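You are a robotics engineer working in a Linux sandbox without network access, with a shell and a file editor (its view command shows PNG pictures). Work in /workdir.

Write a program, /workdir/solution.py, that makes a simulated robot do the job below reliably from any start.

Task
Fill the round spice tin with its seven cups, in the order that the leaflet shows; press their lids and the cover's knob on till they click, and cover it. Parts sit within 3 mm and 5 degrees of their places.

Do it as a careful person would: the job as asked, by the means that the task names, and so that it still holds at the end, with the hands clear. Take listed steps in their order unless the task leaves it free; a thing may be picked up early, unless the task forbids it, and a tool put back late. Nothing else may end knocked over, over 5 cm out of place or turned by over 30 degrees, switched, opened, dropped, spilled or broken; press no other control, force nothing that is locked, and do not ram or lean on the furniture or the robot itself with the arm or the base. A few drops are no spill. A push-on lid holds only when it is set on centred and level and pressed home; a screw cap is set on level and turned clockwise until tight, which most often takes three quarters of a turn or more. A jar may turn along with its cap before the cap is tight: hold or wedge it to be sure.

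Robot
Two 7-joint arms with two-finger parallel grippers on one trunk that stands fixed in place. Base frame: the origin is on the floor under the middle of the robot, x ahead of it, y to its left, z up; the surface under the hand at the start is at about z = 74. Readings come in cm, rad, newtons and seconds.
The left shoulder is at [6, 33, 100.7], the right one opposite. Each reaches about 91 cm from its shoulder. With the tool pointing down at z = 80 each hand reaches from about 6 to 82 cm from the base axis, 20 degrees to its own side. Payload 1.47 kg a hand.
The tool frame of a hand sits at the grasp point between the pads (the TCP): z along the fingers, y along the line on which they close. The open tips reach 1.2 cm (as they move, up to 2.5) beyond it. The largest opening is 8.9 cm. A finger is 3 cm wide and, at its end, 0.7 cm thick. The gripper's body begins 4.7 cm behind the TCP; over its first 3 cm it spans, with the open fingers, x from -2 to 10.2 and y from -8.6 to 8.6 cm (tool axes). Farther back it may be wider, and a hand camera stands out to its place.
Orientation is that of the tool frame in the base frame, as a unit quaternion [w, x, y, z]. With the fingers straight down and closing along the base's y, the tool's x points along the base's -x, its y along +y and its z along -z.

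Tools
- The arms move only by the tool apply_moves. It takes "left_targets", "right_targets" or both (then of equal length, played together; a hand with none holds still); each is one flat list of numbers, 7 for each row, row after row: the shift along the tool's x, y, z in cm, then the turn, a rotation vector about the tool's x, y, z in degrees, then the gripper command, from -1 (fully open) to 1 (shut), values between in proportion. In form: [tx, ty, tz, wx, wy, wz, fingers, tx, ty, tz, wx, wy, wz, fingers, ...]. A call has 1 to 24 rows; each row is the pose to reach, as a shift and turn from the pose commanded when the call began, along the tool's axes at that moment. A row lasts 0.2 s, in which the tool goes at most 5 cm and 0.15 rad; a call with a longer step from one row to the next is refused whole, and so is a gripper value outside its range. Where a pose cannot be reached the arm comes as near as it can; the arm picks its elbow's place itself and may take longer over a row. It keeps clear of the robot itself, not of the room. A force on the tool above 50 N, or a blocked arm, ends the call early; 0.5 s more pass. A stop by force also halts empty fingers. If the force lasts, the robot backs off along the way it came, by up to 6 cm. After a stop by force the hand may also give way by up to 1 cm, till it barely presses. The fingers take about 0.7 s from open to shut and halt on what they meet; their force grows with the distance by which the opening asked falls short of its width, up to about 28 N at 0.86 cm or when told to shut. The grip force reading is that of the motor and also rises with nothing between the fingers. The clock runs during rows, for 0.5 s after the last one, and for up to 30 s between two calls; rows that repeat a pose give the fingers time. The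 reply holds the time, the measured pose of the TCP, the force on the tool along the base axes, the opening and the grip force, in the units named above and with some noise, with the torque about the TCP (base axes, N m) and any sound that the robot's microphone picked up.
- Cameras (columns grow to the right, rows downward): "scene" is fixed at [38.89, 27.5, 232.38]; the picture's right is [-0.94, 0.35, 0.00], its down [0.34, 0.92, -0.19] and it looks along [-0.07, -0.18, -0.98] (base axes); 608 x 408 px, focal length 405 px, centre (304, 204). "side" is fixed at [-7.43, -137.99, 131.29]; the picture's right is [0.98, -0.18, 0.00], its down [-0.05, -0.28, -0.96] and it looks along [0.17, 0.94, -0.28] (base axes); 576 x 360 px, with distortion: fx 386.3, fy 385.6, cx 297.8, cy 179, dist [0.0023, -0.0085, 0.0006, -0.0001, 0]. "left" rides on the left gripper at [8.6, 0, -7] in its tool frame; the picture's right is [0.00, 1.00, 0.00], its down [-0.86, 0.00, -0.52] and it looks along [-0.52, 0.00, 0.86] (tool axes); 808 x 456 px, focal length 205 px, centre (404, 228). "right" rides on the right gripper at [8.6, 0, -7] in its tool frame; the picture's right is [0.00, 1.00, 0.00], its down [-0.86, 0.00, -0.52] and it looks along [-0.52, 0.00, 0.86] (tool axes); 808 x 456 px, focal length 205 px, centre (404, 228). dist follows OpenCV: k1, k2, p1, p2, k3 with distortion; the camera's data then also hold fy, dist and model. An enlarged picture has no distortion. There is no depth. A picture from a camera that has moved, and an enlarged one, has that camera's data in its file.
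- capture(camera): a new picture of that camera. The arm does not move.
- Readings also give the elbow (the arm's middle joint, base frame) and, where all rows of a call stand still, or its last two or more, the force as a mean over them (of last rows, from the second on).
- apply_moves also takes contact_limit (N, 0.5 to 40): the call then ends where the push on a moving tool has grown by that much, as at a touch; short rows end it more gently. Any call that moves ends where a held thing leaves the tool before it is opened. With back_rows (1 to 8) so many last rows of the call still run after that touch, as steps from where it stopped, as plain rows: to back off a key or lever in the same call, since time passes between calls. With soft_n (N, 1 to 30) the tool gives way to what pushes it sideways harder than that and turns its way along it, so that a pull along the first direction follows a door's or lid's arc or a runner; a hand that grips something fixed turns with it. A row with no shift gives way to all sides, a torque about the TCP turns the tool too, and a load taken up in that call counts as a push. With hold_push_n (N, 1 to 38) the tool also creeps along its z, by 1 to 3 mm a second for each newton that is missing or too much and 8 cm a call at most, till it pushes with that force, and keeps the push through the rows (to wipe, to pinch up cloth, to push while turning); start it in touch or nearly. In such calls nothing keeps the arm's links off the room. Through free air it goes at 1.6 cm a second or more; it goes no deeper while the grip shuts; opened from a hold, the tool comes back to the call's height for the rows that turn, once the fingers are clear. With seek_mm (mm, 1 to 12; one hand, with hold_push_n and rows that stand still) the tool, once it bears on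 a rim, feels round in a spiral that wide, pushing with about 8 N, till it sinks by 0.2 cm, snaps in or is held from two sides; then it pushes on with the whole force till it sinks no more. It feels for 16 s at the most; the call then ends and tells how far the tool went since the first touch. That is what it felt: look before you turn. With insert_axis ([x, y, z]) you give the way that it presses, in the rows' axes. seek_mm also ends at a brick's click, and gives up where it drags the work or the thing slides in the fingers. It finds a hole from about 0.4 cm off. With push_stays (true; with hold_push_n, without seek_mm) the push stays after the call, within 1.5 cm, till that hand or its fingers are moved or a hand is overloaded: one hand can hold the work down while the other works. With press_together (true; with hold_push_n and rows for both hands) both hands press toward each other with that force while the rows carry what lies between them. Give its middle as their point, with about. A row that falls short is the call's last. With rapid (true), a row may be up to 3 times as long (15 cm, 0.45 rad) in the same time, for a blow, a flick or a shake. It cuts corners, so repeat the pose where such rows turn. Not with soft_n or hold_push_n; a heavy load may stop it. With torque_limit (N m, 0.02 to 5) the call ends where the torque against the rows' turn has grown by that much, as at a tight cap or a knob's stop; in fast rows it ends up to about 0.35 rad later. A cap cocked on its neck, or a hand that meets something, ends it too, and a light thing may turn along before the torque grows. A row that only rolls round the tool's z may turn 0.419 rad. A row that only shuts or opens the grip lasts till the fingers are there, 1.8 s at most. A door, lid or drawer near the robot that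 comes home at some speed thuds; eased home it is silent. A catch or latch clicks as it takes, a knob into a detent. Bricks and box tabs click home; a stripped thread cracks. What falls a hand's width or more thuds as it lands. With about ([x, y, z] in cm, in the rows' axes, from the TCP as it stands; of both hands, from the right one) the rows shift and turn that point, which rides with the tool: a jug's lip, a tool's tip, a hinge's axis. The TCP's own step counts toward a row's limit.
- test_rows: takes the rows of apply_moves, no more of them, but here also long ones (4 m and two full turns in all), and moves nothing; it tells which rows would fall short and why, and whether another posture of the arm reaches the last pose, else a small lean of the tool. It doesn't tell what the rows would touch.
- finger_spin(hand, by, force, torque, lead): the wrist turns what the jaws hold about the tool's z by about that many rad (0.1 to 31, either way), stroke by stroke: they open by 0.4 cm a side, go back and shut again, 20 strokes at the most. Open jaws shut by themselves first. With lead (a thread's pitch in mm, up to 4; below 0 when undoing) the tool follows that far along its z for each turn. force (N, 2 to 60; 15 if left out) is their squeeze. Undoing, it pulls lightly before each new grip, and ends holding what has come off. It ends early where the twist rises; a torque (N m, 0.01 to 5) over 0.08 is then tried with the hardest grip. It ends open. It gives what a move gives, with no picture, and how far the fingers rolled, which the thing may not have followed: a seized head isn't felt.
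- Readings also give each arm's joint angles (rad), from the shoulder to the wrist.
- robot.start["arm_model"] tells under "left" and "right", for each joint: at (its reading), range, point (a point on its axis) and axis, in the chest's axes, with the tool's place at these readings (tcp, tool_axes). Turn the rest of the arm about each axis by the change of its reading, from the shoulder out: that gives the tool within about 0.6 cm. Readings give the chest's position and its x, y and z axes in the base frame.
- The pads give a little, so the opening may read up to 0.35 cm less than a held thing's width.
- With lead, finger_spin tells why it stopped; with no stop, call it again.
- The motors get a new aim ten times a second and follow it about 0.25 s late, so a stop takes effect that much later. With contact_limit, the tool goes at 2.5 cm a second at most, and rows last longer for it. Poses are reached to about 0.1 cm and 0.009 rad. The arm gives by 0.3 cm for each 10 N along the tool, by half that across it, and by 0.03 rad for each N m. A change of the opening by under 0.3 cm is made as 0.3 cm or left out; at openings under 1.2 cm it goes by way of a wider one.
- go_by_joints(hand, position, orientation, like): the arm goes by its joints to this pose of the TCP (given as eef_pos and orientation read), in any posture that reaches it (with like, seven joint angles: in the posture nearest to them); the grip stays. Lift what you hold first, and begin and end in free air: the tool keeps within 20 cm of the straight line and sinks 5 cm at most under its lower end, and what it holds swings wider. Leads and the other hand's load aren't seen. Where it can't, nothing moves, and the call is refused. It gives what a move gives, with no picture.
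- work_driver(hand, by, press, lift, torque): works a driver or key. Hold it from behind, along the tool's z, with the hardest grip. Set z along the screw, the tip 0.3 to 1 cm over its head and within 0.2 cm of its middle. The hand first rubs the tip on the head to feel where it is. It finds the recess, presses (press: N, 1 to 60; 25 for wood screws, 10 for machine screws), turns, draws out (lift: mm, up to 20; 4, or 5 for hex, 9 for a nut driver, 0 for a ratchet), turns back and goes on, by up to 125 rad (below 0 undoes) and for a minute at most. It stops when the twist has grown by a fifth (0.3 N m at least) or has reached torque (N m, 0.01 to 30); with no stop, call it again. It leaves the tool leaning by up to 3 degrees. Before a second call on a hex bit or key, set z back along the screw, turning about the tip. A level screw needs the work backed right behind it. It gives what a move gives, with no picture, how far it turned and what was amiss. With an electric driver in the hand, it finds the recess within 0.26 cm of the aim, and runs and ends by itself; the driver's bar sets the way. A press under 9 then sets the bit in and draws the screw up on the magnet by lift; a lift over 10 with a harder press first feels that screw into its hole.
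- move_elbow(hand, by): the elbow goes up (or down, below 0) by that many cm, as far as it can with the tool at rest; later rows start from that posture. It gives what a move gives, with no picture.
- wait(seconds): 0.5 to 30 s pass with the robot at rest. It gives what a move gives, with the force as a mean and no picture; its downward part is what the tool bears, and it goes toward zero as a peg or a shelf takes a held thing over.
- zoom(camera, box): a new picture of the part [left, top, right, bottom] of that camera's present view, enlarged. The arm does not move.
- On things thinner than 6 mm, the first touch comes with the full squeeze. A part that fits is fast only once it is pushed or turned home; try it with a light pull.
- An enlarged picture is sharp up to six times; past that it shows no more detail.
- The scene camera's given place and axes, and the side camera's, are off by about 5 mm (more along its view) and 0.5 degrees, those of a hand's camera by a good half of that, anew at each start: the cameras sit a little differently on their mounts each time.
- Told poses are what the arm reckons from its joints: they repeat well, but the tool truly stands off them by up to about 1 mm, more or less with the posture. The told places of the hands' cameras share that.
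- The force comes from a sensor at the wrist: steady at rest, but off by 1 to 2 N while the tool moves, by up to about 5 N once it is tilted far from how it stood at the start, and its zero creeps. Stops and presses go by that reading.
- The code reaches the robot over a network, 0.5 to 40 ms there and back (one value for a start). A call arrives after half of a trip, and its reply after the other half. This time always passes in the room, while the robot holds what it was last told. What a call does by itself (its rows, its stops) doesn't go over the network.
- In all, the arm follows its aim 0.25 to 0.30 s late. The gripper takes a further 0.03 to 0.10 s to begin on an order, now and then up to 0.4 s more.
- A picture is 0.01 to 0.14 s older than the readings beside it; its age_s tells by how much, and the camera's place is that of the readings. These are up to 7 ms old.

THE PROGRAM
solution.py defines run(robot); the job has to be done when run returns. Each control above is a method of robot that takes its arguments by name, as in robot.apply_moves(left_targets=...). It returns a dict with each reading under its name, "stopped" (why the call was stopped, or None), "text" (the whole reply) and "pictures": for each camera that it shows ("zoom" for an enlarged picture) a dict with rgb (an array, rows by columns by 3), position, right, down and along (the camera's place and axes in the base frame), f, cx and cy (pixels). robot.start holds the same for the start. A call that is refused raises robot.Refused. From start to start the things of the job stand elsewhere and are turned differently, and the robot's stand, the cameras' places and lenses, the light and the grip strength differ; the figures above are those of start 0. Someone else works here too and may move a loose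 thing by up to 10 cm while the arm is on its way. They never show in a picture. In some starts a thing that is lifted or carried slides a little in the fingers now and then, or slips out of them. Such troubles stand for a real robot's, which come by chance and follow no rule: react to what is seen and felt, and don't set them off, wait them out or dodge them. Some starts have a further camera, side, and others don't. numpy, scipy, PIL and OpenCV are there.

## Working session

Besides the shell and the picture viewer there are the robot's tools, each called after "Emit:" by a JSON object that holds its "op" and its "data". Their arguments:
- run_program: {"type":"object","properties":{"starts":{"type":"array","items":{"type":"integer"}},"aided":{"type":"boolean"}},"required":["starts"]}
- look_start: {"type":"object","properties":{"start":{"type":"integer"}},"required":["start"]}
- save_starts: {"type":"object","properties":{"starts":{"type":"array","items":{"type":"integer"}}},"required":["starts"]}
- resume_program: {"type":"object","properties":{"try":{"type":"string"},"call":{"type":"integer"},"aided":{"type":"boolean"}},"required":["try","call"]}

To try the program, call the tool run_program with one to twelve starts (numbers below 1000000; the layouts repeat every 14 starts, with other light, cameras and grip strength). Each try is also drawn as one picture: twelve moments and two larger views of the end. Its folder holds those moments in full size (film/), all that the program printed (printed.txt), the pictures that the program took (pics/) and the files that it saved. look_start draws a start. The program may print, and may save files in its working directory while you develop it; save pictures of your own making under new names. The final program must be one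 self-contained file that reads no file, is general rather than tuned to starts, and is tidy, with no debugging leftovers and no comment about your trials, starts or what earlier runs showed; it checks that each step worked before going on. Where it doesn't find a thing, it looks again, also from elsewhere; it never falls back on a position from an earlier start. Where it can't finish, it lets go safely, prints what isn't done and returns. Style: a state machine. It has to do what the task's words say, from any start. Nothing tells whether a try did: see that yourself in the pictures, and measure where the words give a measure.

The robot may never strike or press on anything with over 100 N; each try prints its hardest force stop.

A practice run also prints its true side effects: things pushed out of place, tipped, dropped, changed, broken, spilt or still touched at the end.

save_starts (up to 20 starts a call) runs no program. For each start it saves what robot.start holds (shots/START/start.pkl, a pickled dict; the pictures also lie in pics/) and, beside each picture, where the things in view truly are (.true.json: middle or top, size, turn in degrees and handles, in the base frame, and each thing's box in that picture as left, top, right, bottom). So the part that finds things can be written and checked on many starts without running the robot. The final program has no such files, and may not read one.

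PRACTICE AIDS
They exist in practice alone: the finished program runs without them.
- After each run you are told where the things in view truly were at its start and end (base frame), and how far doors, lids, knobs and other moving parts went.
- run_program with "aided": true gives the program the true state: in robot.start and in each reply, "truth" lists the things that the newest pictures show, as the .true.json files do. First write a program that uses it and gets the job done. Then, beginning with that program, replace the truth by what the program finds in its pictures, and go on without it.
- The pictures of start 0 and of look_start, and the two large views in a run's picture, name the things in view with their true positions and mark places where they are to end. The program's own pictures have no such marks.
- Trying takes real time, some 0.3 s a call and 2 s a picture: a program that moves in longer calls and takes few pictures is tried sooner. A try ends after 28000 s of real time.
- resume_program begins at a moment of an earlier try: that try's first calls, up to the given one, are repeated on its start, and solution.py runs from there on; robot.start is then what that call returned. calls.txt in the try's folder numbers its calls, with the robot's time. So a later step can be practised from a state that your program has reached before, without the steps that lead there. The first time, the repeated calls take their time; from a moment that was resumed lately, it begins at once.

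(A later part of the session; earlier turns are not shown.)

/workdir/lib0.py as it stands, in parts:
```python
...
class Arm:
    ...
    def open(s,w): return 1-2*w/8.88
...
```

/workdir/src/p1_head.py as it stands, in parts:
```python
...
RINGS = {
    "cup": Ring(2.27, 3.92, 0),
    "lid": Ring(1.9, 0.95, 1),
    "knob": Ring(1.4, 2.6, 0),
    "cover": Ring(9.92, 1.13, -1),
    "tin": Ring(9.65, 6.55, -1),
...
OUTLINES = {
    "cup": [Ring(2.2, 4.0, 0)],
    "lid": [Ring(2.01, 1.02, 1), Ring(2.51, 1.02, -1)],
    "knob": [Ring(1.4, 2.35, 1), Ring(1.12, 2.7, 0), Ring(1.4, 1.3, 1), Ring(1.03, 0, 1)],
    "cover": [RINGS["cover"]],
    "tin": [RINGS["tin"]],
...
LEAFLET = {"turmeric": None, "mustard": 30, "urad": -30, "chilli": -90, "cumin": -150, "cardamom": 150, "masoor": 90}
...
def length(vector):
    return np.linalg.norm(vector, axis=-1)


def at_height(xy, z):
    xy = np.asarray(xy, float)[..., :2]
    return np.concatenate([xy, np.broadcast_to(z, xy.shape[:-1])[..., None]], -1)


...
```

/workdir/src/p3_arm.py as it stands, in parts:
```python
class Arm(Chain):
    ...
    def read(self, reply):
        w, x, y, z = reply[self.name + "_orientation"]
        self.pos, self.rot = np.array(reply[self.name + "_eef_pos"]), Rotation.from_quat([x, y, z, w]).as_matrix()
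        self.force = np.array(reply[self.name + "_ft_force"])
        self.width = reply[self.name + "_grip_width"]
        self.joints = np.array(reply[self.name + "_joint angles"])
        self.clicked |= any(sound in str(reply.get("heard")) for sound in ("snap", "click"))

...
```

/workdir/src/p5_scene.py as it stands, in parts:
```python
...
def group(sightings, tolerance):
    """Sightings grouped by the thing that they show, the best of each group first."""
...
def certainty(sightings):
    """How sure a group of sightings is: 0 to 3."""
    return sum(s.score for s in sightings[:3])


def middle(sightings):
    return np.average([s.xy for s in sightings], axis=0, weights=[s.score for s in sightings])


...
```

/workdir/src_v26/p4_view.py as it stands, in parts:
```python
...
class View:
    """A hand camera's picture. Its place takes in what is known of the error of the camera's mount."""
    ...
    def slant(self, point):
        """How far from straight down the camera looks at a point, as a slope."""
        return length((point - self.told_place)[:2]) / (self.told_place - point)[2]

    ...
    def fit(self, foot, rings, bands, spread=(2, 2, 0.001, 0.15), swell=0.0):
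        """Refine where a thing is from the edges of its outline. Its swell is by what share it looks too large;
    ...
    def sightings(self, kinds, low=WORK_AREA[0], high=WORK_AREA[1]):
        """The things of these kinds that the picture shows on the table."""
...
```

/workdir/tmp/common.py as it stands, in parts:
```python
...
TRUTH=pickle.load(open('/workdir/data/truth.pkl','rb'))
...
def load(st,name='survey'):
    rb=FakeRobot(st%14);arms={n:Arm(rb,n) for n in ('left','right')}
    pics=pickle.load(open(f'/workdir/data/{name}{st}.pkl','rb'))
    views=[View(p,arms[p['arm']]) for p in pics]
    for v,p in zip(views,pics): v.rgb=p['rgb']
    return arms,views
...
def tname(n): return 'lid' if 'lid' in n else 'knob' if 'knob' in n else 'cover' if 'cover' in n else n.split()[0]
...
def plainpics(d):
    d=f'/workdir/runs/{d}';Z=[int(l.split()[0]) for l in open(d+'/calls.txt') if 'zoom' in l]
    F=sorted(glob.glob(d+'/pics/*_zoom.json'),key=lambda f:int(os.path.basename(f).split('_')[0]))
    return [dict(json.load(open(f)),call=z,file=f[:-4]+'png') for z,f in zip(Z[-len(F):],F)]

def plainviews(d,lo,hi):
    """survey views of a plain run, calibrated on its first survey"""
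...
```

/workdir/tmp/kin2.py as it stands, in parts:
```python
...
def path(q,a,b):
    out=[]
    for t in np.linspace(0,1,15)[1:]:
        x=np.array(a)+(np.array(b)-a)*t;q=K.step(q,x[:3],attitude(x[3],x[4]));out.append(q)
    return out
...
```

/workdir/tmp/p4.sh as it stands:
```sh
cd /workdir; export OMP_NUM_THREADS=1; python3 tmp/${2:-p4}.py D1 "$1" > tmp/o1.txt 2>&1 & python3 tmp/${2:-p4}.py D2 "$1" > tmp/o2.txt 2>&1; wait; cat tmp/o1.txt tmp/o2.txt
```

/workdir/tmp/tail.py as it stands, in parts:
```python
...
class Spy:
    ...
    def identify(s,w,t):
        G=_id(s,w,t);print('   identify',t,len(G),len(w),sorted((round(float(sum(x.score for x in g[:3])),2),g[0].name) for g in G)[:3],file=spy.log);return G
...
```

Emit:
{"op": "run_program", "data": {"starts": [516,517,518,519,520,521,522,523,524,525,526,527]}}

```text
start 516: the program ran to its end; ended at 978 s after 638 calls; force stops 0; side effects: none; picture: runs/050_start516/film.png
truly, at the start (base frame, cm): turmeric cup middle [47.8, -14.3, 76.0], turned 96.0 degrees; chilli powder cup middle [73.3, -5.0, 76.0], turned 95.0 degrees; urad dal cup middle [50.3, -22.8, 76.0], turned 100.0 degrees; mustard seed cup middle [46.4, -2.6, 76.0], turned 116.0 degrees; masoor dal cup middle [61.8, -21.1, 76.0], turned -92.0 degrees; cardamom cup middle [79.2, -19.8, 76.0], turned -131.0 degrees; cumin cup middle [60.1, -5.5, 76.0], turned -34.0 degrees; big steel cover middle [69.8, 34.3, 75.2], turned 95.0 degrees; window cup lid middle [44.4, 32.3, 75.0], turned 111.0 degrees; window cup lid middle [41.5, 41.0, 75.0], turned 160.0 degrees; window cup lid middle [51.2, 42.6, 75.0], turned 143.0 degrees; window cup lid middle [66.2, -13.0, 75.0], turned 99.0 degrees; window cup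 lid middle [71.6, -23.6, 75.0], turned 100.0 degrees; window cup lid middle [80.6, -6.7, 75.0], turned -172.0 degrees; window cup lid middle [91.2, -19.0, 75.0], turned -74.0 degrees; black cover knob middle [44.5, -24.8, 75.4], turned 63.0 degrees
truly, at the end (base frame, cm): turmeric cup middle [63.8, 10.2, 76.4], turned 122.0 degrees; chilli powder cup middle [64.4, 4.0, 76.4], turned 161.0 degrees; urad dal cup middle [69.5, 7.7, 76.4], turned 178.0 degrees; mustard seed cup middle [68.9, 13.7, 76.4], turned -171.0 degrees; masoor dal cup middle [63.4, 16.4, 76.4], turned -89.0 degrees; cardamom cup middle [58.3, 12.8, 76.4], turned -3.0 degrees; cumin cup middle [58.7, 6.6, 76.4], turned -38.0 degrees; big steel cover middle [63.9, 10.2, 80.8], turned 72.0 degrees; window cup lid middle [63.8, 10.2, 78.7], turned 90.0 degrees; window cup lid middle [64.4, 4.0, 78.7], turned 121.0 degrees; window cup lid middle [69.5, 7.7, 78.7], turned 109.0 degrees; window cup lid middle [68.9, 13.7, 78.7], turned 119.0 degrees; window cup lid middle [58.3, 12.8, 78.7], turned 134.0 degrees; window cup lid middle [58.7, 6.6, 78.7], turned -155.0 degrees; window cup lid middle [63.4, 16.4, 78.7], turned -29.0 degrees; black cover knob middle [63.9, 10.2, 82.3], turned 120.0 degrees
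The tin is filled and covered.

start 517: the program ran to its end; ended at 880 s after 579 calls; force stops 0; side effects: none; picture: runs/050_start517/film.png
truly, at the start (base frame, cm): turmeric cup middle [82.5, -13.1, 76.0], turned 103.0 degrees; chilli powder cup middle [68.9, 5.2, 76.0], turned 106.0 degrees; urad dal cup middle [56.0, -11.6, 76.0], turned 138.0 degrees; mustard seed cup middle [37.9, 5.0, 76.0], turned 40.0 degrees; masoor dal cup middle [38.4, 27.8, 76.0], turned 179.0 degrees; cardamom cup middle [57.4, 3.4, 76.0], turned 90.0 degrees; cumin cup middle [49.4, -2.6, 76.0], turned 98.0 degrees; big steel cover middle [61.0, 44.6, 75.2], turned 92.0 degrees; window cup lid middle [42.6, 48.6, 75.0], turned -122.0 degrees; window cup lid middle [55.8, 61.3, 75.0], turned -88.0 degrees; window cup lid middle [38.3, 37.9, 75.0], turned 6.0 degrees; window cup lid middle [66.7, -2.9, 75.0], turned 91.0 degrees; window cup lid middle [68.5, -11.5, 75.0], turned 43.0 degrees; window cup lid middle [41.5, -4.0, 75.0], turned 123.0 degrees; window cup lid middle [80.1, -5.3, 75.0], turned 103.0 degrees; black cover knob middle [55.5, -4.5, 75.4], turned -113.0 degrees
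truly, at the end (base frame, cm): turmeric cup middle [58.7, 20.5, 76.4], turned 133.0 degrees; chilli powder cup middle [58.8, 14.2, 76.4], turned -144.0 degrees; urad dal cup middle [64.2, 17.6, 76.4], turned 136.0 degrees; mustard seed cup middle [64.0, 23.7, 76.4], turned 114.0 degrees; masoor dal cup middle [58.6, 26.6, 76.4], turned 97.0 degrees; cardamom cup middle [53.4, 23.4, 76.4], turned 80.0 degrees; cumin cup middle [53.5, 17.2, 76.4], turned 81.0 degrees; big steel cover middle [58.7, 20.4, 80.8], turned 67.0 degrees; window cup lid middle [53.4, 23.4, 78.7], turned -156.0 degrees; window cup lid middle [58.6, 26.6, 78.7], turned -19.0 degrees; window cup lid middle [58.8, 14.2, 78.7], turned 96.0 degrees; window cup lid middle [64.0, 23.7, 78.7], turned 113.0 degrees; window cup lid middle [64.2, 17.6, 78.7], turned 64.0 degrees; window cup lid middle [58.7, 20.5, 78.7], turned 156.0 degrees; window cup lid middle [53.5, 17.2, 78.7], turned 140.0 degrees; black cover knob middle [58.7, 20.4, 82.3], turned -90.0 degrees
The tin is filled and covered.

start 518: the program ran to its end; ended at 921 s after 609 calls; force stops 0; side effects: none; picture: runs/050_start518/film.png
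truly, at the start (base frame, cm): turmeric cup middle [49.8, 9.3, 76.0], turned 69.0 degrees; chilli powder cup middle [79.5, -31.6, 76.0], turned 130.0 degrees; urad dal cup middle [47.4, -14.9, 76.0], turned -18.0 degrees; mustard seed cup middle [48.1, -7.6, 76.0], turned 92.0 degrees; masoor dal cup middle [61.7, -30.0, 76.0], turned 100.0 degrees; cardamom cup middle [34.7, -10.8, 76.0], turned -34.0 degrees; cumin cup middle [48.3, 0.2, 76.0], turned 101.0 degrees; big steel cover middle [71.0, 25.7, 75.2], turned 87.0 degrees; window cup lid middle [53.9, 17.6, 75.0], turned -72.0 degrees; window cup lid middle [41.6, 15.5, 75.0], turned 76.0 degrees; window cup lid middle [53.8, 30.5, 75.0], turned 179.0 degrees; window cup lid middle [91.5, -23.9, 75.0], turned -48.0 degrees; window cup lid middle [63.1, -22.3, 75.0], turned -81.0 degrees; window cup lid middle [71.2, -23.0, 75.0], turned -25.0 degrees; window cup lid middle [62.6, -11.9, 75.0], turned -179.0 degrees; black cover knob middle [76.0, -16.4, 75.4], turned -174.0 degrees
truly, at the end (base frame, cm): turmeric cup middle [65.1, 2.3, 76.4], turned 70.0 degrees; chilli powder cup middle [65.1, -3.9, 76.4], turned -149.0 degrees; urad dal cup middle [70.5, -0.8, 76.4], turned -11.0 degrees; mustard seed cup middle [70.4, 5.3, 76.4], turned 169.0 degrees; masoor dal cup middle [65.1, 8.4, 76.4], turned -137.0 degrees; cardamom cup middle [59.8, 5.3, 76.4], turned -18.0 degrees; cumin cup middle [59.7, -0.7, 76.4], turned 79.0 degrees; big steel cover middle [65.0, 2.3, 80.8], turned 66.0 degrees; window cup lid middle [65.1, 2.3, 78.7], turned -82.0 degrees; window cup lid middle [70.5, -0.8, 78.7], turned 49.0 degrees; window cup lid middle [59.8, 5.3, 78.7], turned 155.0 degrees; window cup lid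 middle [65.1, 8.4, 78.7], turned -6.0 degrees; window cup lid middle [65.1, -3.9, 78.7], turned -66.0 degrees; window cup lid middle [59.7, -0.7, 78.7], turned -3.0 degrees; window cup lid middle [70.4, 5.3, 78.7], turned -122.0 degrees; black cover knob middle [65.0, 2.3, 82.3], turned 151.0 degrees
The tin is filled and covered.

start 519: the program ran to its end; ended at 1160 s after 763 calls; force stops 0; side effects: none; picture: runs/050_start519/film.png
truly, at the start (base frame, cm): turmeric cup middle [45.0, -6.7, 76.0], turned 20.0 degrees; chilli powder cup middle [75.8, -18.5, 76.0], turned 72.0 degrees; urad dal cup middle [35.3, -17.8, 76.0], turned 17.0 degrees; mustard seed cup middle [64.9, -18.2, 76.0], turned 69.0 degrees; masoor dal cup middle [88.7, -38.5, 76.0], turned -166.0 degrees; cardamom cup middle [67.3, -34.1, 76.0], turned 154.0 degrees; cumin cup middle [44.5, -23.5, 76.0], turned 130.0 degrees; big steel cover middle [78.6, 19.2, 75.2], turned 74.0 degrees; window cup lid middle [50.1, 8.3, 75.0], turned 104.0 degrees; window cup lid middle [40.5, 20.3, 75.0], turned -2.0 degrees; window cup lid middle [61.6, 32.4, 75.0], turned 106.0 degrees; window cup lid middle [67.0, -26.9, 75.0], turned 81.0 degrees; window cup lid middle [47.4, -15.6, 75.0], turned 87.0 degrees; window cup lid middle [55.0, -26.9, 75.0], turned 113.0 degrees; window cup lid middle [75.2, -37.3, 75.0], turned -171.0 degrees; black cover knob middle [86.9, -30.4, 75.4], turned 68.0 degrees
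truly, at the end (base frame, cm): turmeric cup middle [67.6, -1.2, 76.4], turned 13.0 degrees; chilli powder cup middle [66.3, -7.4, 76.4], turned 104.0 degrees; urad dal cup middle [72.2, -5.3, 76.4], turned 175.0 degrees; mustard seed cup middle [73.5, 0.7, 76.4], turned 82.0 degrees; masoor dal cup middle [68.8, 4.8, 76.4], turned -162.0 degrees; cardamom cup middle [63.0, 2.7, 76.4], turned 104.0 degrees; cumin cup middle [61.7, -3.3, 76.4], turned 125.0 degrees; big steel cover middle [67.6, -1.3, 80.8], turned 56.0 degrees; window cup lid middle [67.6, -1.2, 78.7], turned 87.0 degrees; window cup lid middle [72.2, -5.3, 78.7], turned 58.0 degrees; window cup lid middle [73.5, 0.7, 78.7], turned 81.0 degrees; window cup lid middle [61.7, -3.3, 78.7], turned 104.0 degrees; window cup lid middle [66.3, -7.4, 78.7], turned 90.0 degrees; window cup lid middle [63.0, 2.7, 78.7], turned 138.0 degrees; window cup lid middle [68.8, 4.8, 78.7], turned -136.0 degrees; black cover knob middle [67.6, -1.3, 82.3], turned 51.0 degrees
In grasp: the right arm was stopped in row 5 (right hand): the held thing left the tool.
The tin is filled and covered.

start 520: the program ran to its end; ended at 1117 s after 738 calls; force stops 0; side effects: none; picture: runs/050_start520/film.png
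truly, at the start (base frame, cm): turmeric cup middle [45.0, -11.0, 76.0], turned 144.0 degrees; chilli powder cup middle [91.5, -15.7, 76.0], turned 138.0 degrees; urad dal cup middle [51.5, -28.6, 76.0], turned -176.0 degrees; mustard seed cup middle [42.3, 15.1, 76.0], turned -86.0 degrees; masoor dal cup middle [56.0, -19.0, 76.0], turned -145.0 degrees; cardamom cup middle [54.3, -10.8, 76.0], turned 84.0 degrees; cumin cup middle [35.0, -26.2, 76.0], turned 4.0 degrees; big steel cover middle [66.3, 28.9, 75.2], turned 92.0 degrees; window cup lid middle [33.9, 15.9, 75.0], turned 35.0 degrees; window cup lid middle [36.0, 36.4, 75.0], turned -145.0 degrees; window cup lid middle [47.2, 36.8, 75.0], turned 143.0 degrees; window cup lid middle [66.4, -18.6, 75.0], turned 60.0 degrees; window cup lid middle [69.8, -30.3, 75.0], turned 42.0 degrees; window cup lid middle [75.7, -14.6, 75.0], turned 105.0 degrees; window cup lid middle [44.1, -20.8, 75.0], turned -72.0 degrees; black cover knob middle [89.3, -29.8, 75.4], turned -98.0 degrees
truly, at the end (base frame, cm): turmeric cup middle [59.2, 3.9, 76.4], turned 164.0 degrees; chilli powder cup middle [59.2, -2.3, 76.4], turned -112.0 degrees; urad dal cup middle [64.6, 1.0, 76.4], turned 131.0 degrees; mustard seed cup middle [64.5, 7.0, 76.4], turned -34.0 degrees; masoor dal cup middle [59.4, 10.2, 76.4], turned -66.0 degrees; cardamom cup middle [53.8, 6.9, 76.4], turned 103.0 degrees; cumin cup middle [53.9, 0.8, 76.4], turned 5.0 degrees; big steel cover middle [59.2, 3.9, 80.8], turned 67.0 degrees; window cup lid middle [53.8, 6.9, 78.7], turned 157.0 degrees; window cup lid middle [59.2, -2.3, 78.7], turned 36.0 degrees; window cup lid middle [59.2, 3.9, 78.7], turned 109.0 degrees; window cup lid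 middle [64.6, 1.0, 78.7], turned 77.0 degrees; window cup lid middle [59.4, 10.2, 78.7], turned 79.0 degrees; window cup lid middle [53.9, 0.8, 78.7], turned 125.0 degrees; window cup lid middle [64.5, 7.0, 78.8], turned -57.0 degrees; black cover knob middle [59.2, 3.9, 82.3], turned -79.0 degrees
In approach: the urad has moved.
The tin is filled and covered.

start 521: the program ran to its end; ended at 1312 s after 861 calls; force stops 0; side effects: none; picture: runs/050_start521/film.png
truly, at the start (base frame, cm): turmeric cup middle [78.1, -28.3, 76.0], turned -154.0 degrees; chilli powder cup middle [62.4, -8.1, 76.0], turned 109.0 degrees; urad dal cup middle [49.5, -20.4, 76.0], turned -18.0 degrees; mustard seed cup middle [38.1, 9.8, 76.0], turned -6.0 degrees; masoor dal cup middle [50.9, -27.7, 76.0], turned -88.0 degrees; cardamom cup middle [65.2, -28.2, 76.0], turned 77.0 degrees; cumin cup middle [37.1, -26.8, 76.0], turned -112.0 degrees; big steel cover middle [64.4, 30.3, 75.2], turned 90.0 degrees; window cup lid middle [49.2, 26.2, 75.0], turned 112.0 degrees; window cup lid middle [36.2, 22.8, 75.0], turned 180.0 degrees; window cup lid middle [32.3, 31.9, 75.0], turned -89.0 degrees; window cup lid middle [42.9, -8.3, 75.0], turned 150.0 degrees; window cup lid middle [51.6, -11.3, 75.0], turned -78.0 degrees; window cup lid middle [71.5, -8.8, 75.0], turned 66.0 degrees; window cup lid middle [68.8, -20.9, 75.0], turned -177.0 degrees; black cover knob middle [43.4, -34.6, 75.4], turned -126.0 degrees
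truly, at the end (base frame, cm): turmeric cup middle [58.6, 6.6, 76.4], turned -127.0 degrees; chilli powder cup middle [58.4, 0.4, 76.4], turned 139.0 degrees; urad dal cup middle [64.0, 3.4, 76.4], turned 68.0 degrees; mustard seed cup middle [64.0, 9.7, 76.4], turned 68.0 degrees; masoor dal cup middle [58.6, 12.7, 76.4], turned 12.0 degrees; cardamom cup middle [53.2, 9.9, 76.4], turned 31.0 degrees; cumin cup middle [53.1, 3.5, 76.4], turned -106.0 degrees; big steel cover middle [58.6, 6.5, 80.8], turned 66.0 degrees; window cup lid middle [64.0, 9.7, 78.7], turned 97.0 degrees; window cup lid middle [58.4, 0.4, 78.7], turned -72.0 degrees; window cup lid middle [58.6, 12.7, 78.7], turned -108.0 degrees; window cup lid middle [58.6, 6.6, 78.7], turned 172.0 degrees; window cup lid middle [53.1, 3.5, 78.7], turned -66.0 degrees; window cup lid middle [64.0, 3.4, 78.7], turned 36.0 degrees; window cup lid middle [53.2, 9.9, 78.7], turned -149.0 degrees; black cover knob middle [58.6, 6.5, 82.3], turned -23.0 degrees
In approach: the mustard is not to be seen where it was.
In grasp: the left arm was stopped in row 5 (left hand): the held thing left the tool.
In grasp: the right arm was stopped in row 5 (right hand): the held thing left the tool.
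The tin is filled and covered.

start 522: the program ran to its end; ended at 1278 s after 815 calls; force stops 0; side effects: none; picture: runs/050_start522/film.png
truly, at the start (base frame, cm): turmeric cup middle [52.2, -3.8, 76.0], turned 126.0 degrees; chilli powder cup middle [67.6, -12.6, 76.0], turned 103.0 degrees; urad dal cup middle [59.1, -19.6, 76.0], turned 95.0 degrees; mustard seed cup middle [46.4, 18.1, 76.0], turned -127.0 degrees; masoor dal cup middle [60.1, -11.4, 76.0], turned 107.0 degrees; cardamom cup middle [49.9, 4.0, 76.0], turned 158.0 degrees; cumin cup middle [80.3, 3.7, 76.0], turned -19.0 degrees; big steel cover middle [68.5, 36.6, 75.2], turned 91.0 degrees; window cup lid middle [51.1, 27.0, 75.0], turned 105.0 degrees; window cup lid middle [37.6, 30.3, 75.0], turned -2.0 degrees; window cup lid middle [40.6, 43.6, 75.0], turned 91.0 degrees; window cup lid middle [51.0, -20.5, 75.0], turned -11.0 degrees; window cup lid middle [76.3, -16.9, 75.0], turned 97.0 degrees; window cup lid middle [77.8, -4.9, 75.0], turned 22.0 degrees; window cup lid middle [92.0, -23.7, 75.0], turned 132.0 degrees; black cover knob middle [45.3, -8.8, 75.4], turned -167.0 degrees
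truly, at the end (base frame, cm): turmeric cup middle [63.9, 13.1, 76.4], turned 146.0 degrees; chilli powder cup middle [64.5, 7.1, 76.4], turned 167.0 degrees; urad dal cup middle [69.7, 10.5, 76.4], turned 100.0 degrees; mustard seed cup middle [69.1, 16.8, 76.4], turned -172.0 degrees; masoor dal cup middle [63.5, 19.3, 76.4], turned 62.0 degrees; cardamom cup middle [58.4, 15.7, 76.4], turned 159.0 degrees; cumin cup middle [58.8, 9.7, 76.4], turned 154.0 degrees; big steel cover middle [64.0, 13.2, 80.8], turned 69.0 degrees; window cup lid middle [63.9, 13.1, 78.7], turned 93.0 degrees; window cup lid middle [64.5, 7.1, 78.7], turned 105.0 degrees; window cup lid middle [58.4, 15.7, 78.7], turned 56.0 degrees; window cup lid middle [69.7, 10.5, 78.7], turned 20.0 degrees; window cup lid middle [58.8, 9.7, 78.7], turned 121.0 degrees; window cup lid middle [69.1, 16.8, 78.7], turned 38.0 degrees; window cup lid middle [63.5, 19.3, 78.7], turned 179.0 degrees; black cover knob middle [64.0, 13.2, 82.3], turned -140.0 degrees
In carry: the left arm was stopped (left hand): the held thing left the tool.
The tin is filled and covered.

start 523: the program ran to its end; ended at 920 s after 600 calls; force stops 0; side effects: none; picture: runs/050_start523/film.png
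truly, at the start (base frame, cm): turmeric cup middle [74.2, -14.3, 76.0], turned 116.0 degrees; chilli powder cup middle [82.8, -17.7, 76.0], turned -45.0 degrees; urad dal cup middle [35.4, -9.5, 76.0], turned 133.0 degrees; mustard seed cup middle [45.3, 9.5, 76.0], turned 100.0 degrees; masoor dal cup middle [37.2, 3.4, 76.0], turned 143.0 degrees; cardamom cup middle [58.4, 3.6, 76.0], turned 78.0 degrees; cumin cup middle [55.2, -16.7, 76.0], turned 155.0 degrees; big steel cover middle [67.7, 39.2, 75.2], turned 89.0 degrees; window cup lid middle [62.0, 57.4, 75.0], turned 138.0 degrees; window cup lid middle [50.9, 34.2, 75.0], turned 92.0 degrees; window cup lid middle [34.8, 43.0, 75.0], turned -1.0 degrees; window cup lid middle [73.7, -0.6, 75.0], turned -31.0 degrees; window cup lid middle [44.7, -15.1, 75.0], turned 92.0 degrees; window cup lid middle [47.2, -0.9, 75.0], turned 37.0 degrees; window cup lid middle [55.8, -8.6, 75.0], turned 113.0 degrees; black cover knob middle [76.8, 9.9, 75.4], turned 19.0 degrees
truly, at the end (base frame, cm): turmeric cup middle [60.3, 18.0, 76.4], turned 144.0 degrees; chilli powder cup middle [60.0, 11.6, 76.4], turned 149.0 degrees; urad dal cup middle [65.6, 14.6, 76.4], turned 144.0 degrees; mustard seed cup middle [65.8, 20.7, 76.4], turned 154.0 degrees; masoor dal cup middle [60.6, 24.2, 76.4], turned 94.0 degrees; cardamom cup middle [55.1, 21.3, 76.4], turned 101.0 degrees; cumin cup middle [54.7, 15.0, 76.4], turned -144.0 degrees; big steel cover middle [60.3, 18.0, 80.8], turned 68.0 degrees; window cup lid middle [60.6, 24.2, 78.7], turned -136.0 degrees; window cup lid middle [60.3, 18.0, 78.7], turned 75.0 degrees; window cup lid middle [65.8, 20.7, 78.7], turned -16.0 degrees; window cup lid middle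 [54.7, 15.0, 78.7], turned 123.0 degrees; window cup lid middle [65.6, 14.6, 78.7], turned 59.0 degrees; window cup lid middle [60.0, 11.6, 78.7], turned 132.0 degrees; black cover knob middle [60.3, 18.0, 82.3], turned 125.0 degrees; thumb nut middle [48.3, -35.6, 74.8], turned 87.0 degrees
The tin is filled and covered.

start 524: the program ran to its end; ended at 1686 s after 1108 calls; force stops 0; side effects: none; picture: runs/050_start524/film.png
truly, at the start (base frame, cm): turmeric cup middle [71.7, 18.2, 76.0], turned 96.0 degrees; chilli powder cup middle [64.2, 7.9, 76.0], turned -77.0 degrees; urad dal cup middle [59.7, 0.1, 76.0], turned 97.0 degrees; mustard seed cup middle [53.9, 16.1, 76.0], turned 108.0 degrees; masoor dal cup middle [42.4, 4.5, 76.0], turned -171.0 degrees; cardamom cup middle [63.1, 15.2, 76.0], turned 88.0 degrees; cumin cup middle [57.4, 6.8, 76.0], turned 107.0 degrees; big steel cover middle [65.7, 57.1, 75.2], turned 101.0 degrees; window cup lid middle [38.1, 60.0, 75.0], turned -152.0 degrees; window cup lid middle [44.6, 29.9, 75.0], turned 38.0 degrees; window cup lid middle [44.3, 44.0, 75.0], turned -8.0 degrees; window cup lid middle [73.9, 10.0, 75.0], turned 111.0 degrees; window cup lid middle [69.0, -1.6, 75.0], turned 81.0 degrees; window cup lid middle [80.5, 18.1, 75.0], turned 107.0 degrees; window cup lid middle [38.5, 15.3, 75.0], turned 158.0 degrees; black cover knob middle [87.5, 7.7, 75.4], turned -98.0 degrees
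truly, at the end (base frame, cm): turmeric cup middle [62.0, 31.7, 76.4], turned 107.0 degrees; chilli powder cup middle [63.3, 25.6, 76.4], turned 44.0 degrees; urad dal cup middle [68.0, 29.6, 76.4], turned 97.0 degrees; mustard seed cup middle [66.8, 35.6, 76.4], turned 164.0 degrees; masoor dal cup middle [61.0, 37.7, 76.4], turned 147.0 degrees; cardamom cup middle [56.2, 33.7, 76.4], turned 85.0 degrees; cumin cup middle [57.4, 27.5, 76.4], turned 164.0 degrees; big steel cover middle [62.1, 31.6, 80.8], turned 77.0 degrees; window cup lid middle [61.0, 37.7, 78.7], turned 173.0 degrees; window cup lid middle [57.4, 27.5, 78.7], turned 37.0 degrees; window cup lid middle [63.3, 25.6, 78.7], turned -31.0 degrees; window cup lid middle [68.0, 29.6, 78.7], turned 127.0 degrees; window cup lid middle [62.0, 31.7, 78.7], turned 129.0 degrees; window cup lid middle [66.8, 35.6, 78.7], turned 119.0 degrees; window cup lid middle [56.2, 33.7, 78.7], turned -172.0 degrees; black cover knob middle [62.1, 31.6, 82.3], turned -127.0 degrees
In carry: the left arm was stopped (left hand): the held thing left the tool.
In grasp: the left arm was stopped in row 5 (left hand): the held thing left the tool.
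In aim: the cover has moved.
In grasp: the left arm was stopped in row 5 (left hand): the held thing left the tool.
In recover: the left arm was stopped in row 2 (left hand): the held thing left the tool.
In aim: the cover has moved.
The tin is filled and covered.

start 525: the program ran to its end; ended at 1133 s after 738 calls; force stops 0; side effects: none; picture: runs/050_start525/film.png
truly, at the start (base frame, cm): turmeric cup middle [43.2, -1.2, 76.0], turned -31.0 degrees; chilli powder cup middle [67.7, -22.5, 76.0], turned 91.0 degrees; urad dal cup middle [32.9, -0.6, 76.0], turned 14.0 degrees; mustard seed cup middle [49.6, 25.4, 76.0], turned -140.0 degrees; masoor dal cup middle [58.2, -22.0, 76.0], turned 81.0 degrees; cardamom cup middle [31.4, -13.4, 76.0], turned 9.0 degrees; cumin cup middle [48.3, -13.4, 76.0], turned 159.0 degrees; big steel cover middle [68.2, 33.1, 75.2], turned 89.0 degrees; window cup lid middle [37.2, 20.4, 75.0], turned -51.0 degrees; window cup lid middle [57.8, 48.3, 75.0], turned -71.0 degrees; window cup lid middle [45.7, 43.1, 75.0], turned 75.0 degrees; window cup lid middle [60.6, -13.8, 75.0], turned -26.0 degrees; window cup lid middle [45.0, -21.4, 75.0], turned -168.0 degrees; window cup lid middle [74.7, -5.1, 75.0], turned 97.0 degrees; window cup lid middle [73.9, -15.8, 75.0], turned -178.0 degrees; black cover knob middle [87.4, -18.2, 75.4], turned 153.0 degrees
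truly, at the end (base frame, cm): turmeric cup middle [59.8, 9.6, 76.4], turned -12.0 degrees; chilli powder cup middle [59.8, 3.6, 76.4], turned 159.0 degrees; urad dal cup middle [65.2, 6.6, 76.4], turned 20.0 degrees; mustard seed cup middle [65.3, 12.6, 76.4], turned -100.0 degrees; masoor dal cup middle [59.9, 15.9, 76.4], turned 37.0 degrees; cardamom cup middle [54.6, 12.8, 76.4], turned -69.0 degrees; cumin cup middle [54.5, 6.6, 76.4], turned 118.0 degrees; big steel cover middle [59.8, 9.6, 80.8], turned 66.0 degrees; window cup lid middle [54.5, 6.6, 78.7], turned -57.0 degrees; window cup lid middle [59.9, 15.9, 78.7], turned -5.0 degrees; window cup lid middle [59.8, 3.6, 78.7], turned 31.0 degrees; window cup lid middle [65.2, 6.6, 78.7], turned -10.0 degrees; window cup lid middle [59.8, 9.6, 78.7], turned -147.0 degrees; window cup lid middle [54.6, 12.8, 78.7], turned 103.0 degrees; window cup lid middle [65.3, 12.6, 78.7], turned -155.0 degrees; black cover knob middle [59.8, 9.6, 82.3], turned -173.0 degrees
In carry: the right arm was stopped (right hand): the held thing left the tool.
The tin is filled and covered.

start 526: the program ran to its end; ended at 1013 s after 669 calls; force stops 0; side effects: none; picture: runs/050_start526/film.png
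truly, at the start (base frame, cm): turmeric cup middle [42.4, -24.4, 76.0], turned -149.0 degrees; chilli powder cup middle [62.6, -13.3, 76.0], turned 70.0 degrees; urad dal cup middle [40.3, 3.0, 76.0], turned -89.0 degrees; mustard seed cup middle [51.4, -4.5, 76.0], turned 87.0 degrees; masoor dal cup middle [30.7, -16.0, 76.0], turned -71.0 degrees; cardamom cup middle [67.3, -21.2, 76.0], turned -132.0 degrees; cumin cup middle [50.0, -16.0, 76.0], turned 14.0 degrees; big steel cover middle [66.0, 43.4, 75.2], turned -4.0 degrees; window cup lid middle [43.6, 29.4, 75.0], turned -95.0 degrees; window cup lid middle [30.0, 24.7, 75.0], turned -47.0 degrees; window cup lid middle [34.3, 11.4, 75.0], turned -66.0 degrees; window cup lid middle [73.8, -3.3, 75.0], turned 100.0 degrees; window cup lid middle [71.8, -11.8, 75.0], turned -94.0 degrees; window cup lid middle [42.3, -4.2, 75.0], turned -161.0 degrees; window cup lid middle [76.7, -22.3, 75.0], turned 99.0 degrees; black cover knob middle [86.8, -22.3, 75.4], turned 136.0 degrees
truly, at the end (base frame, cm): turmeric cup middle [59.0, 11.5, 76.4], turned -124.0 degrees; chilli powder cup middle [59.3, 5.5, 76.4], turned 130.0 degrees; urad dal cup middle [64.6, 8.7, 76.4], turned -85.0 degrees; mustard seed cup middle [64.3, 14.7, 76.4], turned 158.0 degrees; masoor dal cup middle [58.9, 17.7, 76.4], turned -51.0 degrees; cardamom cup middle [53.7, 14.4, 76.4], turned 179.0 degrees; cumin cup middle [53.9, 8.3, 76.4], turned 13.0 degrees; big steel cover middle [59.0, 11.5, 80.8], turned -36.0 degrees; window cup lid middle [53.7, 14.4, 78.7], turned -111.0 degrees; window cup lid middle [58.9, 17.7, 78.7], turned -42.0 degrees; window cup lid middle [53.9, 8.3, 78.7], turned -83.0 degrees; window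 cup lid middle [64.6, 8.7, 78.7], turned 74.0 degrees; window cup lid middle [64.3, 14.7, 78.7], turned -70.0 degrees; window cup lid middle [59.0, 11.5, 78.7], turned -135.0 degrees; window cup lid middle [59.3, 5.5, 78.7], turned 126.0 degrees; black cover knob middle [59.0, 11.5, 82.3], turned -156.0 degrees
The tin is filled and covered.

start 527: the program ran to its end; ended at 1010 s after 680 calls; force stops 0; side effects: none; picture: runs/050_start527/film.png
truly, at the start (base frame, cm): turmeric cup middle [39.7, 16.1, 76.0], turned 155.0 degrees; chilli powder cup middle [67.1, -1.1, 76.0], turned 98.0 degrees; urad dal cup middle [45.0, -10.4, 76.0], turned -31.0 degrees; mustard seed cup middle [44.2, -0.1, 76.0], turned -12.0 degrees; masoor dal cup middle [55.6, -18.6, 76.0], turned -90.0 degrees; cardamom cup middle [70.6, -22.1, 76.0], turned -82.0 degrees; cumin cup middle [35.0, -5.7, 76.0], turned 7.0 degrees; big steel cover middle [69.4, 42.7, 75.2], turned 86.0 degrees; window cup lid middle [47.8, 36.8, 75.0], turned 85.0 degrees; window cup lid middle [55.3, 52.2, 75.0], turned 3.0 degrees; window cup lid middle [40.0, 26.1, 75.0], turned -2.0 degrees; window cup lid middle [80.8, -19.7, 75.0], turned 179.0 degrees; window cup lid middle [55.9, -8.2, 75.0], turned -127.0 degrees; window cup lid middle [65.0, -9.1, 75.0], turned 58.0 degrees; window cup lid middle [75.1, -10.4, 75.0], turned 72.0 degrees; black cover knob middle [58.5, -0.2, 75.4], turned 82.0 degrees
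truly, at the end (base frame, cm): turmeric cup middle [61.5, 14.0, 76.4], turned -68.0 degrees; chilli powder cup middle [61.3, 7.9, 76.4], turned 128.0 degrees; urad dal cup middle [66.8, 10.8, 76.4], turned -24.0 degrees; mustard seed cup middle [67.0, 17.0, 76.4], turned 57.0 degrees; masoor dal cup middle [61.9, 20.4, 76.4], turned -141.0 degrees; cardamom cup middle [56.4, 17.4, 76.4], turned -130.0 degrees; cumin cup middle [56.1, 11.3, 76.4], turned -22.0 degrees; big steel cover middle [61.6, 14.1, 80.8], turned 59.0 degrees; window cup lid middle [61.3, 7.9, 78.7], turned 54.0 degrees; window cup lid middle [56.4, 17.4, 78.7], turned 70.0 degrees; window cup lid middle [61.5, 14.0, 78.7], turned -8.0 degrees; window cup lid middle [56.1, 11.3, 78.7], turned -150.0 degrees; window cup lid middle [66.8, 10.8, 78.7], turned -107.0 degrees; window cup lid middle [67.0, 17.0, 78.7], turned 79.0 degrees; window cup lid middle [61.9, 20.4, 78.7], turned 112.0 degrees; black cover knob middle [61.6, 14.1, 82.3], turned 138.0 degrees
In approach: the turmeric is not to be seen where it was.
The tin is filled and covered.
```

```bash
cd /workdir && cp solution.py final_v2.py && rm -rf src_final2 && cp -r src src_final2 && ls runs/050_start524 runs/050_start524/film && ls runs/050_start524/pics | head -5 && grep -l "cover has moved" runs/*/printed.txt; python3 - <<'EOF'
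import json,glob
f=sorted(glob.glob('/workdir/shots/6/pics/*scene*.true.json')+glob.glob('/workdir/shots/6/*scene*.true.json'));print(f)
for x in json.load(open(f[0])):
    if 'cup' not in str(x): print(str(x)[:230])
EOF
```

```text
runs/050_start524:
calls.txt
film
film.png
pics
printed.txt
solution.py

runs/050_start524/film:
00_0s.png
01_51s.png
02_95s.png
03_159s.png
04_255s.png
05_382s.png
06_588s.png
07_771s.png
08_956s.png
09_1182s.png
10_1404s.png
11_1686s.png
000_left.json
000_left.png
000_right.json
000_right.png
000_scene.json
runs/020_start202/printed.txt
runs/050_start524/printed.txt
['/workdir/shots/6/pics/000_scene.true.json']
time_s
things
```

View /workdir/runs/050_start524/film.png

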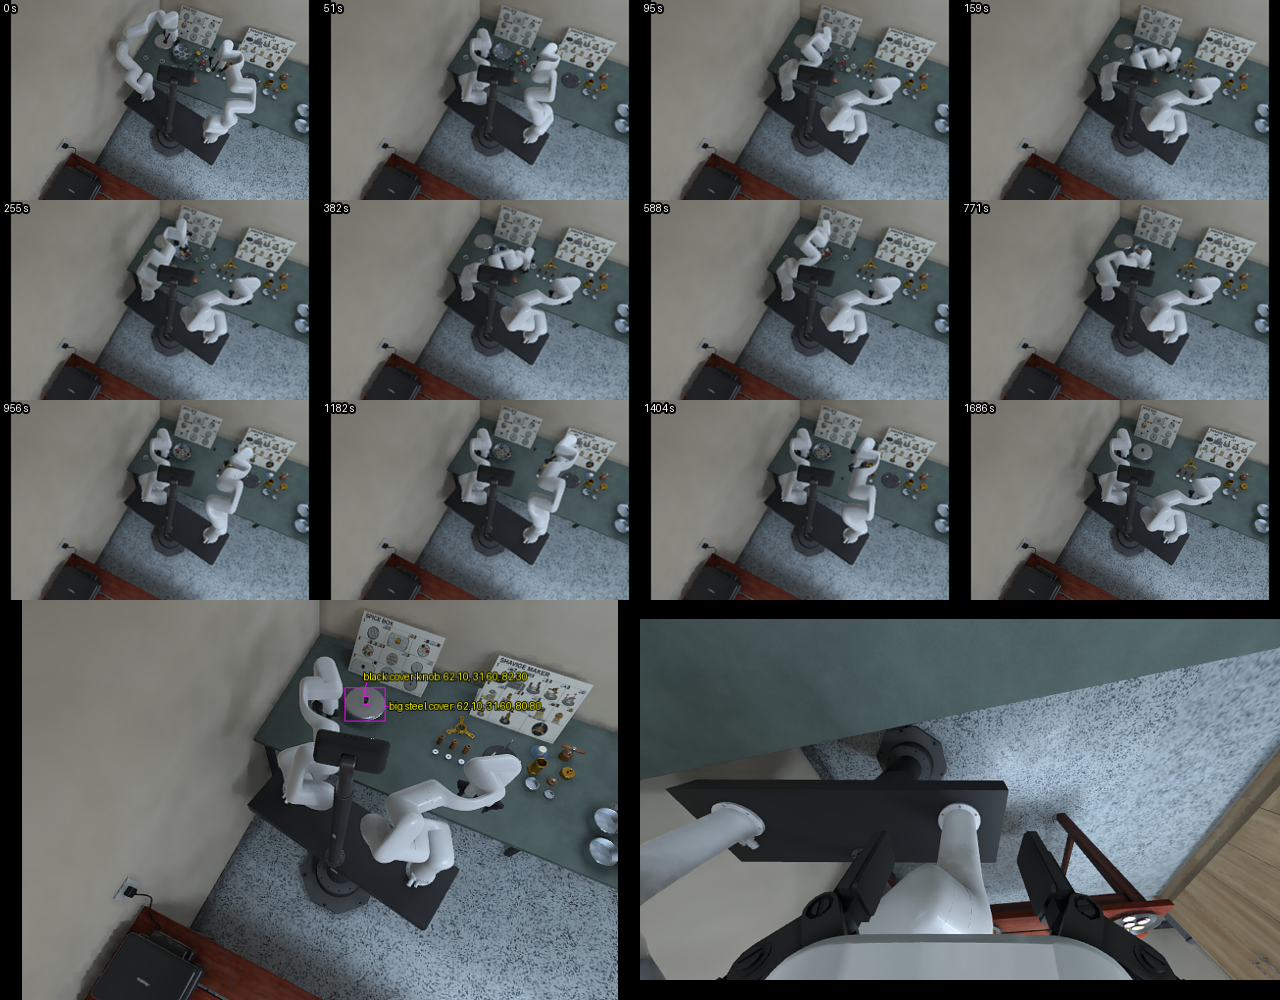

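```bash
cd /workdir && python3 - <<'EOF'
exec(open('/workdir/tmp/common.py').read())
d='050_start524';P=plainpics(d)
S=[p['call'] for p in P if 340<p['f']<356];B=np.split(S,np.flatnonzero(np.diff(S)>14)+1);print([(int(b[0]),int(b[-1]),len(b)) for b in B])
for b in B:
    V0,V=plainviews(d,b[0],b[-1]);del V0
    G=group([s for v in V for s in v.sightings(['cover'])],.7)
    print(b[0],[(middle(g),len(g),round(certainty(g),2)) for g in G]);
    if b is B[0]: print(np.array([[*s.xy,s.score,s.view.slant(at_height(s.xy,75))] for g in G for s in g]),V[0].arm.mount_error)
    arm=V[0].arm;del V
for p in P:
    if 270<p['f']<290 and p['call']>700 and p['position'][1]>45:
        rgb=cv2.imread(p['file'])[...,::-1].copy();v=View(dict(p,rgb=rgb),arm);v.fingers[:]=0
        print(p['call'],np.array(p['position']),v.fit(np.array([65.7,57.1,74]),OUTLINES['cover'],(.8,.22,.15)))
EOF
```

```text
[(6, 40, 14), (161, 229, 26), (561, 629, 26), (705, 739, 14), (766, 834, 26), (869, 937, 26), (967, 1035, 26)]
6 [(array([65.89, 56.99]), 1, np.float64(0.94)), (array([65.59, 56.29]), 2, np.float64(1.2))]
[[65.89 56.99  0.94  0.68]
 [65.56 56.36  0.69  0.85]
 [65.63 56.2   0.51  0.94]] [-0.01  0.15 -0.47  0.   -0.01 -0.    0.  ]
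161 [(array([65.88, 57.04]), 2, np.float64(1.74)), (array([65.65, 56.27]), 3, np.float64(2.05))]
561 [(array([65.87, 57.05]), 2, np.float64(1.74)), (array([65.67, 56.26]), 3, np.float64(2.12))]
705 [(array([65.9 , 57.03]), 1, np.float64(0.91)), (array([65.57, 56.22]), 2, np.float64(1.28))]
766 [(array([65.77, 56.63]), 5, np.float64(2.59))]
869 [(array([65.89, 57.04]), 2, np.float64(1.8)), (array([65.66, 56.23]), 3, np.float64(2.06))]
967 [(array([65.77, 56.64]), 5, np.float64(2.54))]
955 [70.25 58.16 94.78] (array([65.84, 57.08, 74.  ]), np.float64(-0.005454263207046879), np.float64(0.8611111111111112))
1053 [70.42 58.64 94.69] (array([65.83, 57.12, 74.  ]), np.float64(-0.004318635591289604), np.float64(0.9305555555555556))
1063 [70.35 58.45 94.76] (array([65.86, 57.1 , 74.  ]), np.float64(-0.004577668513677726), np.float64(0.9166666666666666))
1065 [70.9  59.28 93.89] (array([65.87, 57.15, 74.  ]), np.float64(-0.004569319266163202), np.float64(0.9444444444444444))
1080 [70.83 59.39 94.06] (array([65.87, 57.11, 74.  ]), np.float64(-0.00404143773216295), np.float64(0.9305555555555556))
1084 [70.4  59.12 95.75] (array([65.87, 57.15, 74.  ]), np.float64(-0.005229604634554737), np.float64(0.9722222222222222))
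1087 [72.89 60.09 89.37] (array([65.88, 57.11, 74.  ]), np.float64(-0.004317468709605673), np.float64(0.9305555555555556))
1090 [72.95 59.99 86.26] (array([65.87, 57.14, 74.  ]), np.float64(-0.00603365600719267), np.float64(0.7222222222222222))
```

```bash
cd /workdir && cat > tmp/r7.py <<'EOF'
exec(open('/workdir/tmp/common.py').read())
D=sorted(os.path.basename(d) for d in glob.glob('runs/038_*')+glob.glob('runs/050_*'))
for d in D[int(sys.argv[1][1])-1::2]:
    V,_=plainviews(d,0,-1);st=int(d.split('start')[1])%14
    S=[s for v in V for s in v.sightings(RINGS)]
    pickle.dump([(s.kind,s.name,s.xy,s.score,V.index(s.view)) for s in S],open(f'data/sight_{d}.pkl','wb'))
EOF
sh tmp/p4.sh "" r7; cat > tmp/r8.py <<'EOF'
exec(open('/workdir/tmp/common.py').read())
SS=namedtuple('SS','kind name xy score view');names=[*LEAFLET,*['lid']*7,'knob','cover','tin']
for f in sorted(glob.glob('data/sight_*.pkl')):
    st=int(f.split('start')[1][:-4]);S=[SS(*x) for x in pickle.load(open(f,'rb'))];T=TRUTH[st%14];G=identify(S,names,.7)
    T=[(tname(x[0]),np.array(x[1][:2])) for x in T] if not isinstance(T[0],dict) else [(tname(x['name']),np.array(x['centre'][:2])) for x in T]
    E={id(g):min([length(middle(g)-p) for n,p in T if n==g[0].name] or [0]) for g in G};k=lambda n:[g for g in G if g[0].kind==n]
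    print(st,st%14,len(G),' '.join(f"{n} {max([E[id(g)] for g in k(n)] or [9]):.2f}/{min([certainty(g) for g in k(n)] or [0]):.1f}" for n in RINGS))
EOF
python3 tmp/r8.py
```

```text
504 0 17 cup 0.12/2.5 lid 0.11/2.9 knob 0.07/3.0 cover 0.21/2.7 tin 0.00/2.9
505 1 17 cup 0.30/2.4 lid 0.21/2.8 knob 0.27/2.9 cover 0.21/2.8 tin 0.00/2.9
506 2 17 cup 0.13/2.2 lid 0.10/2.9 knob 0.16/2.9 cover 0.19/2.9 tin 0.00/2.9
507 3 17 cup 0.13/2.3 lid 0.15/2.9 knob 0.15/3.0 cover 0.26/2.6 tin 0.00/2.9
508 4 17 cup 0.14/2.3 lid 0.20/2.9 knob 0.02/3.0 cover 0.46/2.7 tin 0.00/2.9
509 5 17 cup 0.07/2.4 lid 0.14/2.5 knob 0.17/2.8 cover 0.16/2.8 tin 0.00/2.9
510 6 17 cup 0.22/2.3 lid 0.15/2.5 knob 0.22/2.9 cover 0.83/2.3 tin 0.00/2.9
511 7 17 cup 0.12/2.3 lid 0.10/2.9 knob 0.16/3.0 cover 0.17/2.7 tin 0.00/2.9
512 8 17 cup 0.21/2.4 lid 0.12/2.9 knob 0.25/3.0 cover 0.20/2.7 tin 0.00/3.0
513 9 17 cup 0.15/2.3 lid 0.10/2.9 knob 0.06/3.0 cover 0.04/2.7 tin 0.00/2.9
514 10 17 cup 0.14/2.3 lid 0.11/2.5 knob 0.11/2.9 cover 0.07/2.7 tin 0.00/2.9
515 11 17 cup 0.17/2.4 lid 0.28/3.0 knob 0.21/3.0 cover 0.33/2.8 tin 0.00/2.8
516 12 17 cup 0.22/2.5 lid 0.15/2.9 knob 0.17/2.9 cover 0.21/2.8 tin 0.00/2.8
517 13 17 cup 0.16/2.3 lid 0.13/1.6 knob 0.11/2.9 cover 0.22/2.7 tin 0.00/2.8
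518 0 17 cup 0.18/2.4 lid 0.12/2.9 knob 0.19/3.0 cover 0.30/2.6 tin 0.00/2.9
519 1 17 cup 0.29/2.5 lid 0.23/2.8 knob 0.22/2.9 cover 0.20/2.6 tin 0.00/2.9
520 2 17 cup 0.14/2.3 lid 0.18/3.0 knob 0.13/3.0 cover 0.29/2.8 tin 0.00/2.9
521 3 17 cup 0.23/2.4 lid 0.08/3.0 knob 0.19/3.0 cover 0.19/2.8 tin 0.00/2.9
522 4 17 cup 0.13/2.1 lid 0.09/2.8 knob 0.07/2.9 cover 0.19/2.7 tin 0.00/2.8
523 5 17 cup 0.14/2.4 lid 0.18/2.3 knob 0.15/2.8 cover 0.10/2.9 tin 0.00/2.9
524 6 17 cup 0.17/2.6 lid 0.22/2.6 knob 0.14/2.9 cover 0.82/1.2 tin 0.00/2.9
525 7 17 cup 0.19/2.2 lid 0.27/2.9 knob 0.21/2.9 cover 0.42/2.7 tin 0.00/3.0
526 8 17 cup 0.14/2.5 lid 0.09/2.9 knob 0.13/3.0 cover 0.27/2.4 tin 0.00/3.0
527 9 17 cup 0.17/2.3 lid 0.31/2.8 knob 0.02/2.9 cover 0.20/2.7 tin 0.00/2.8
```

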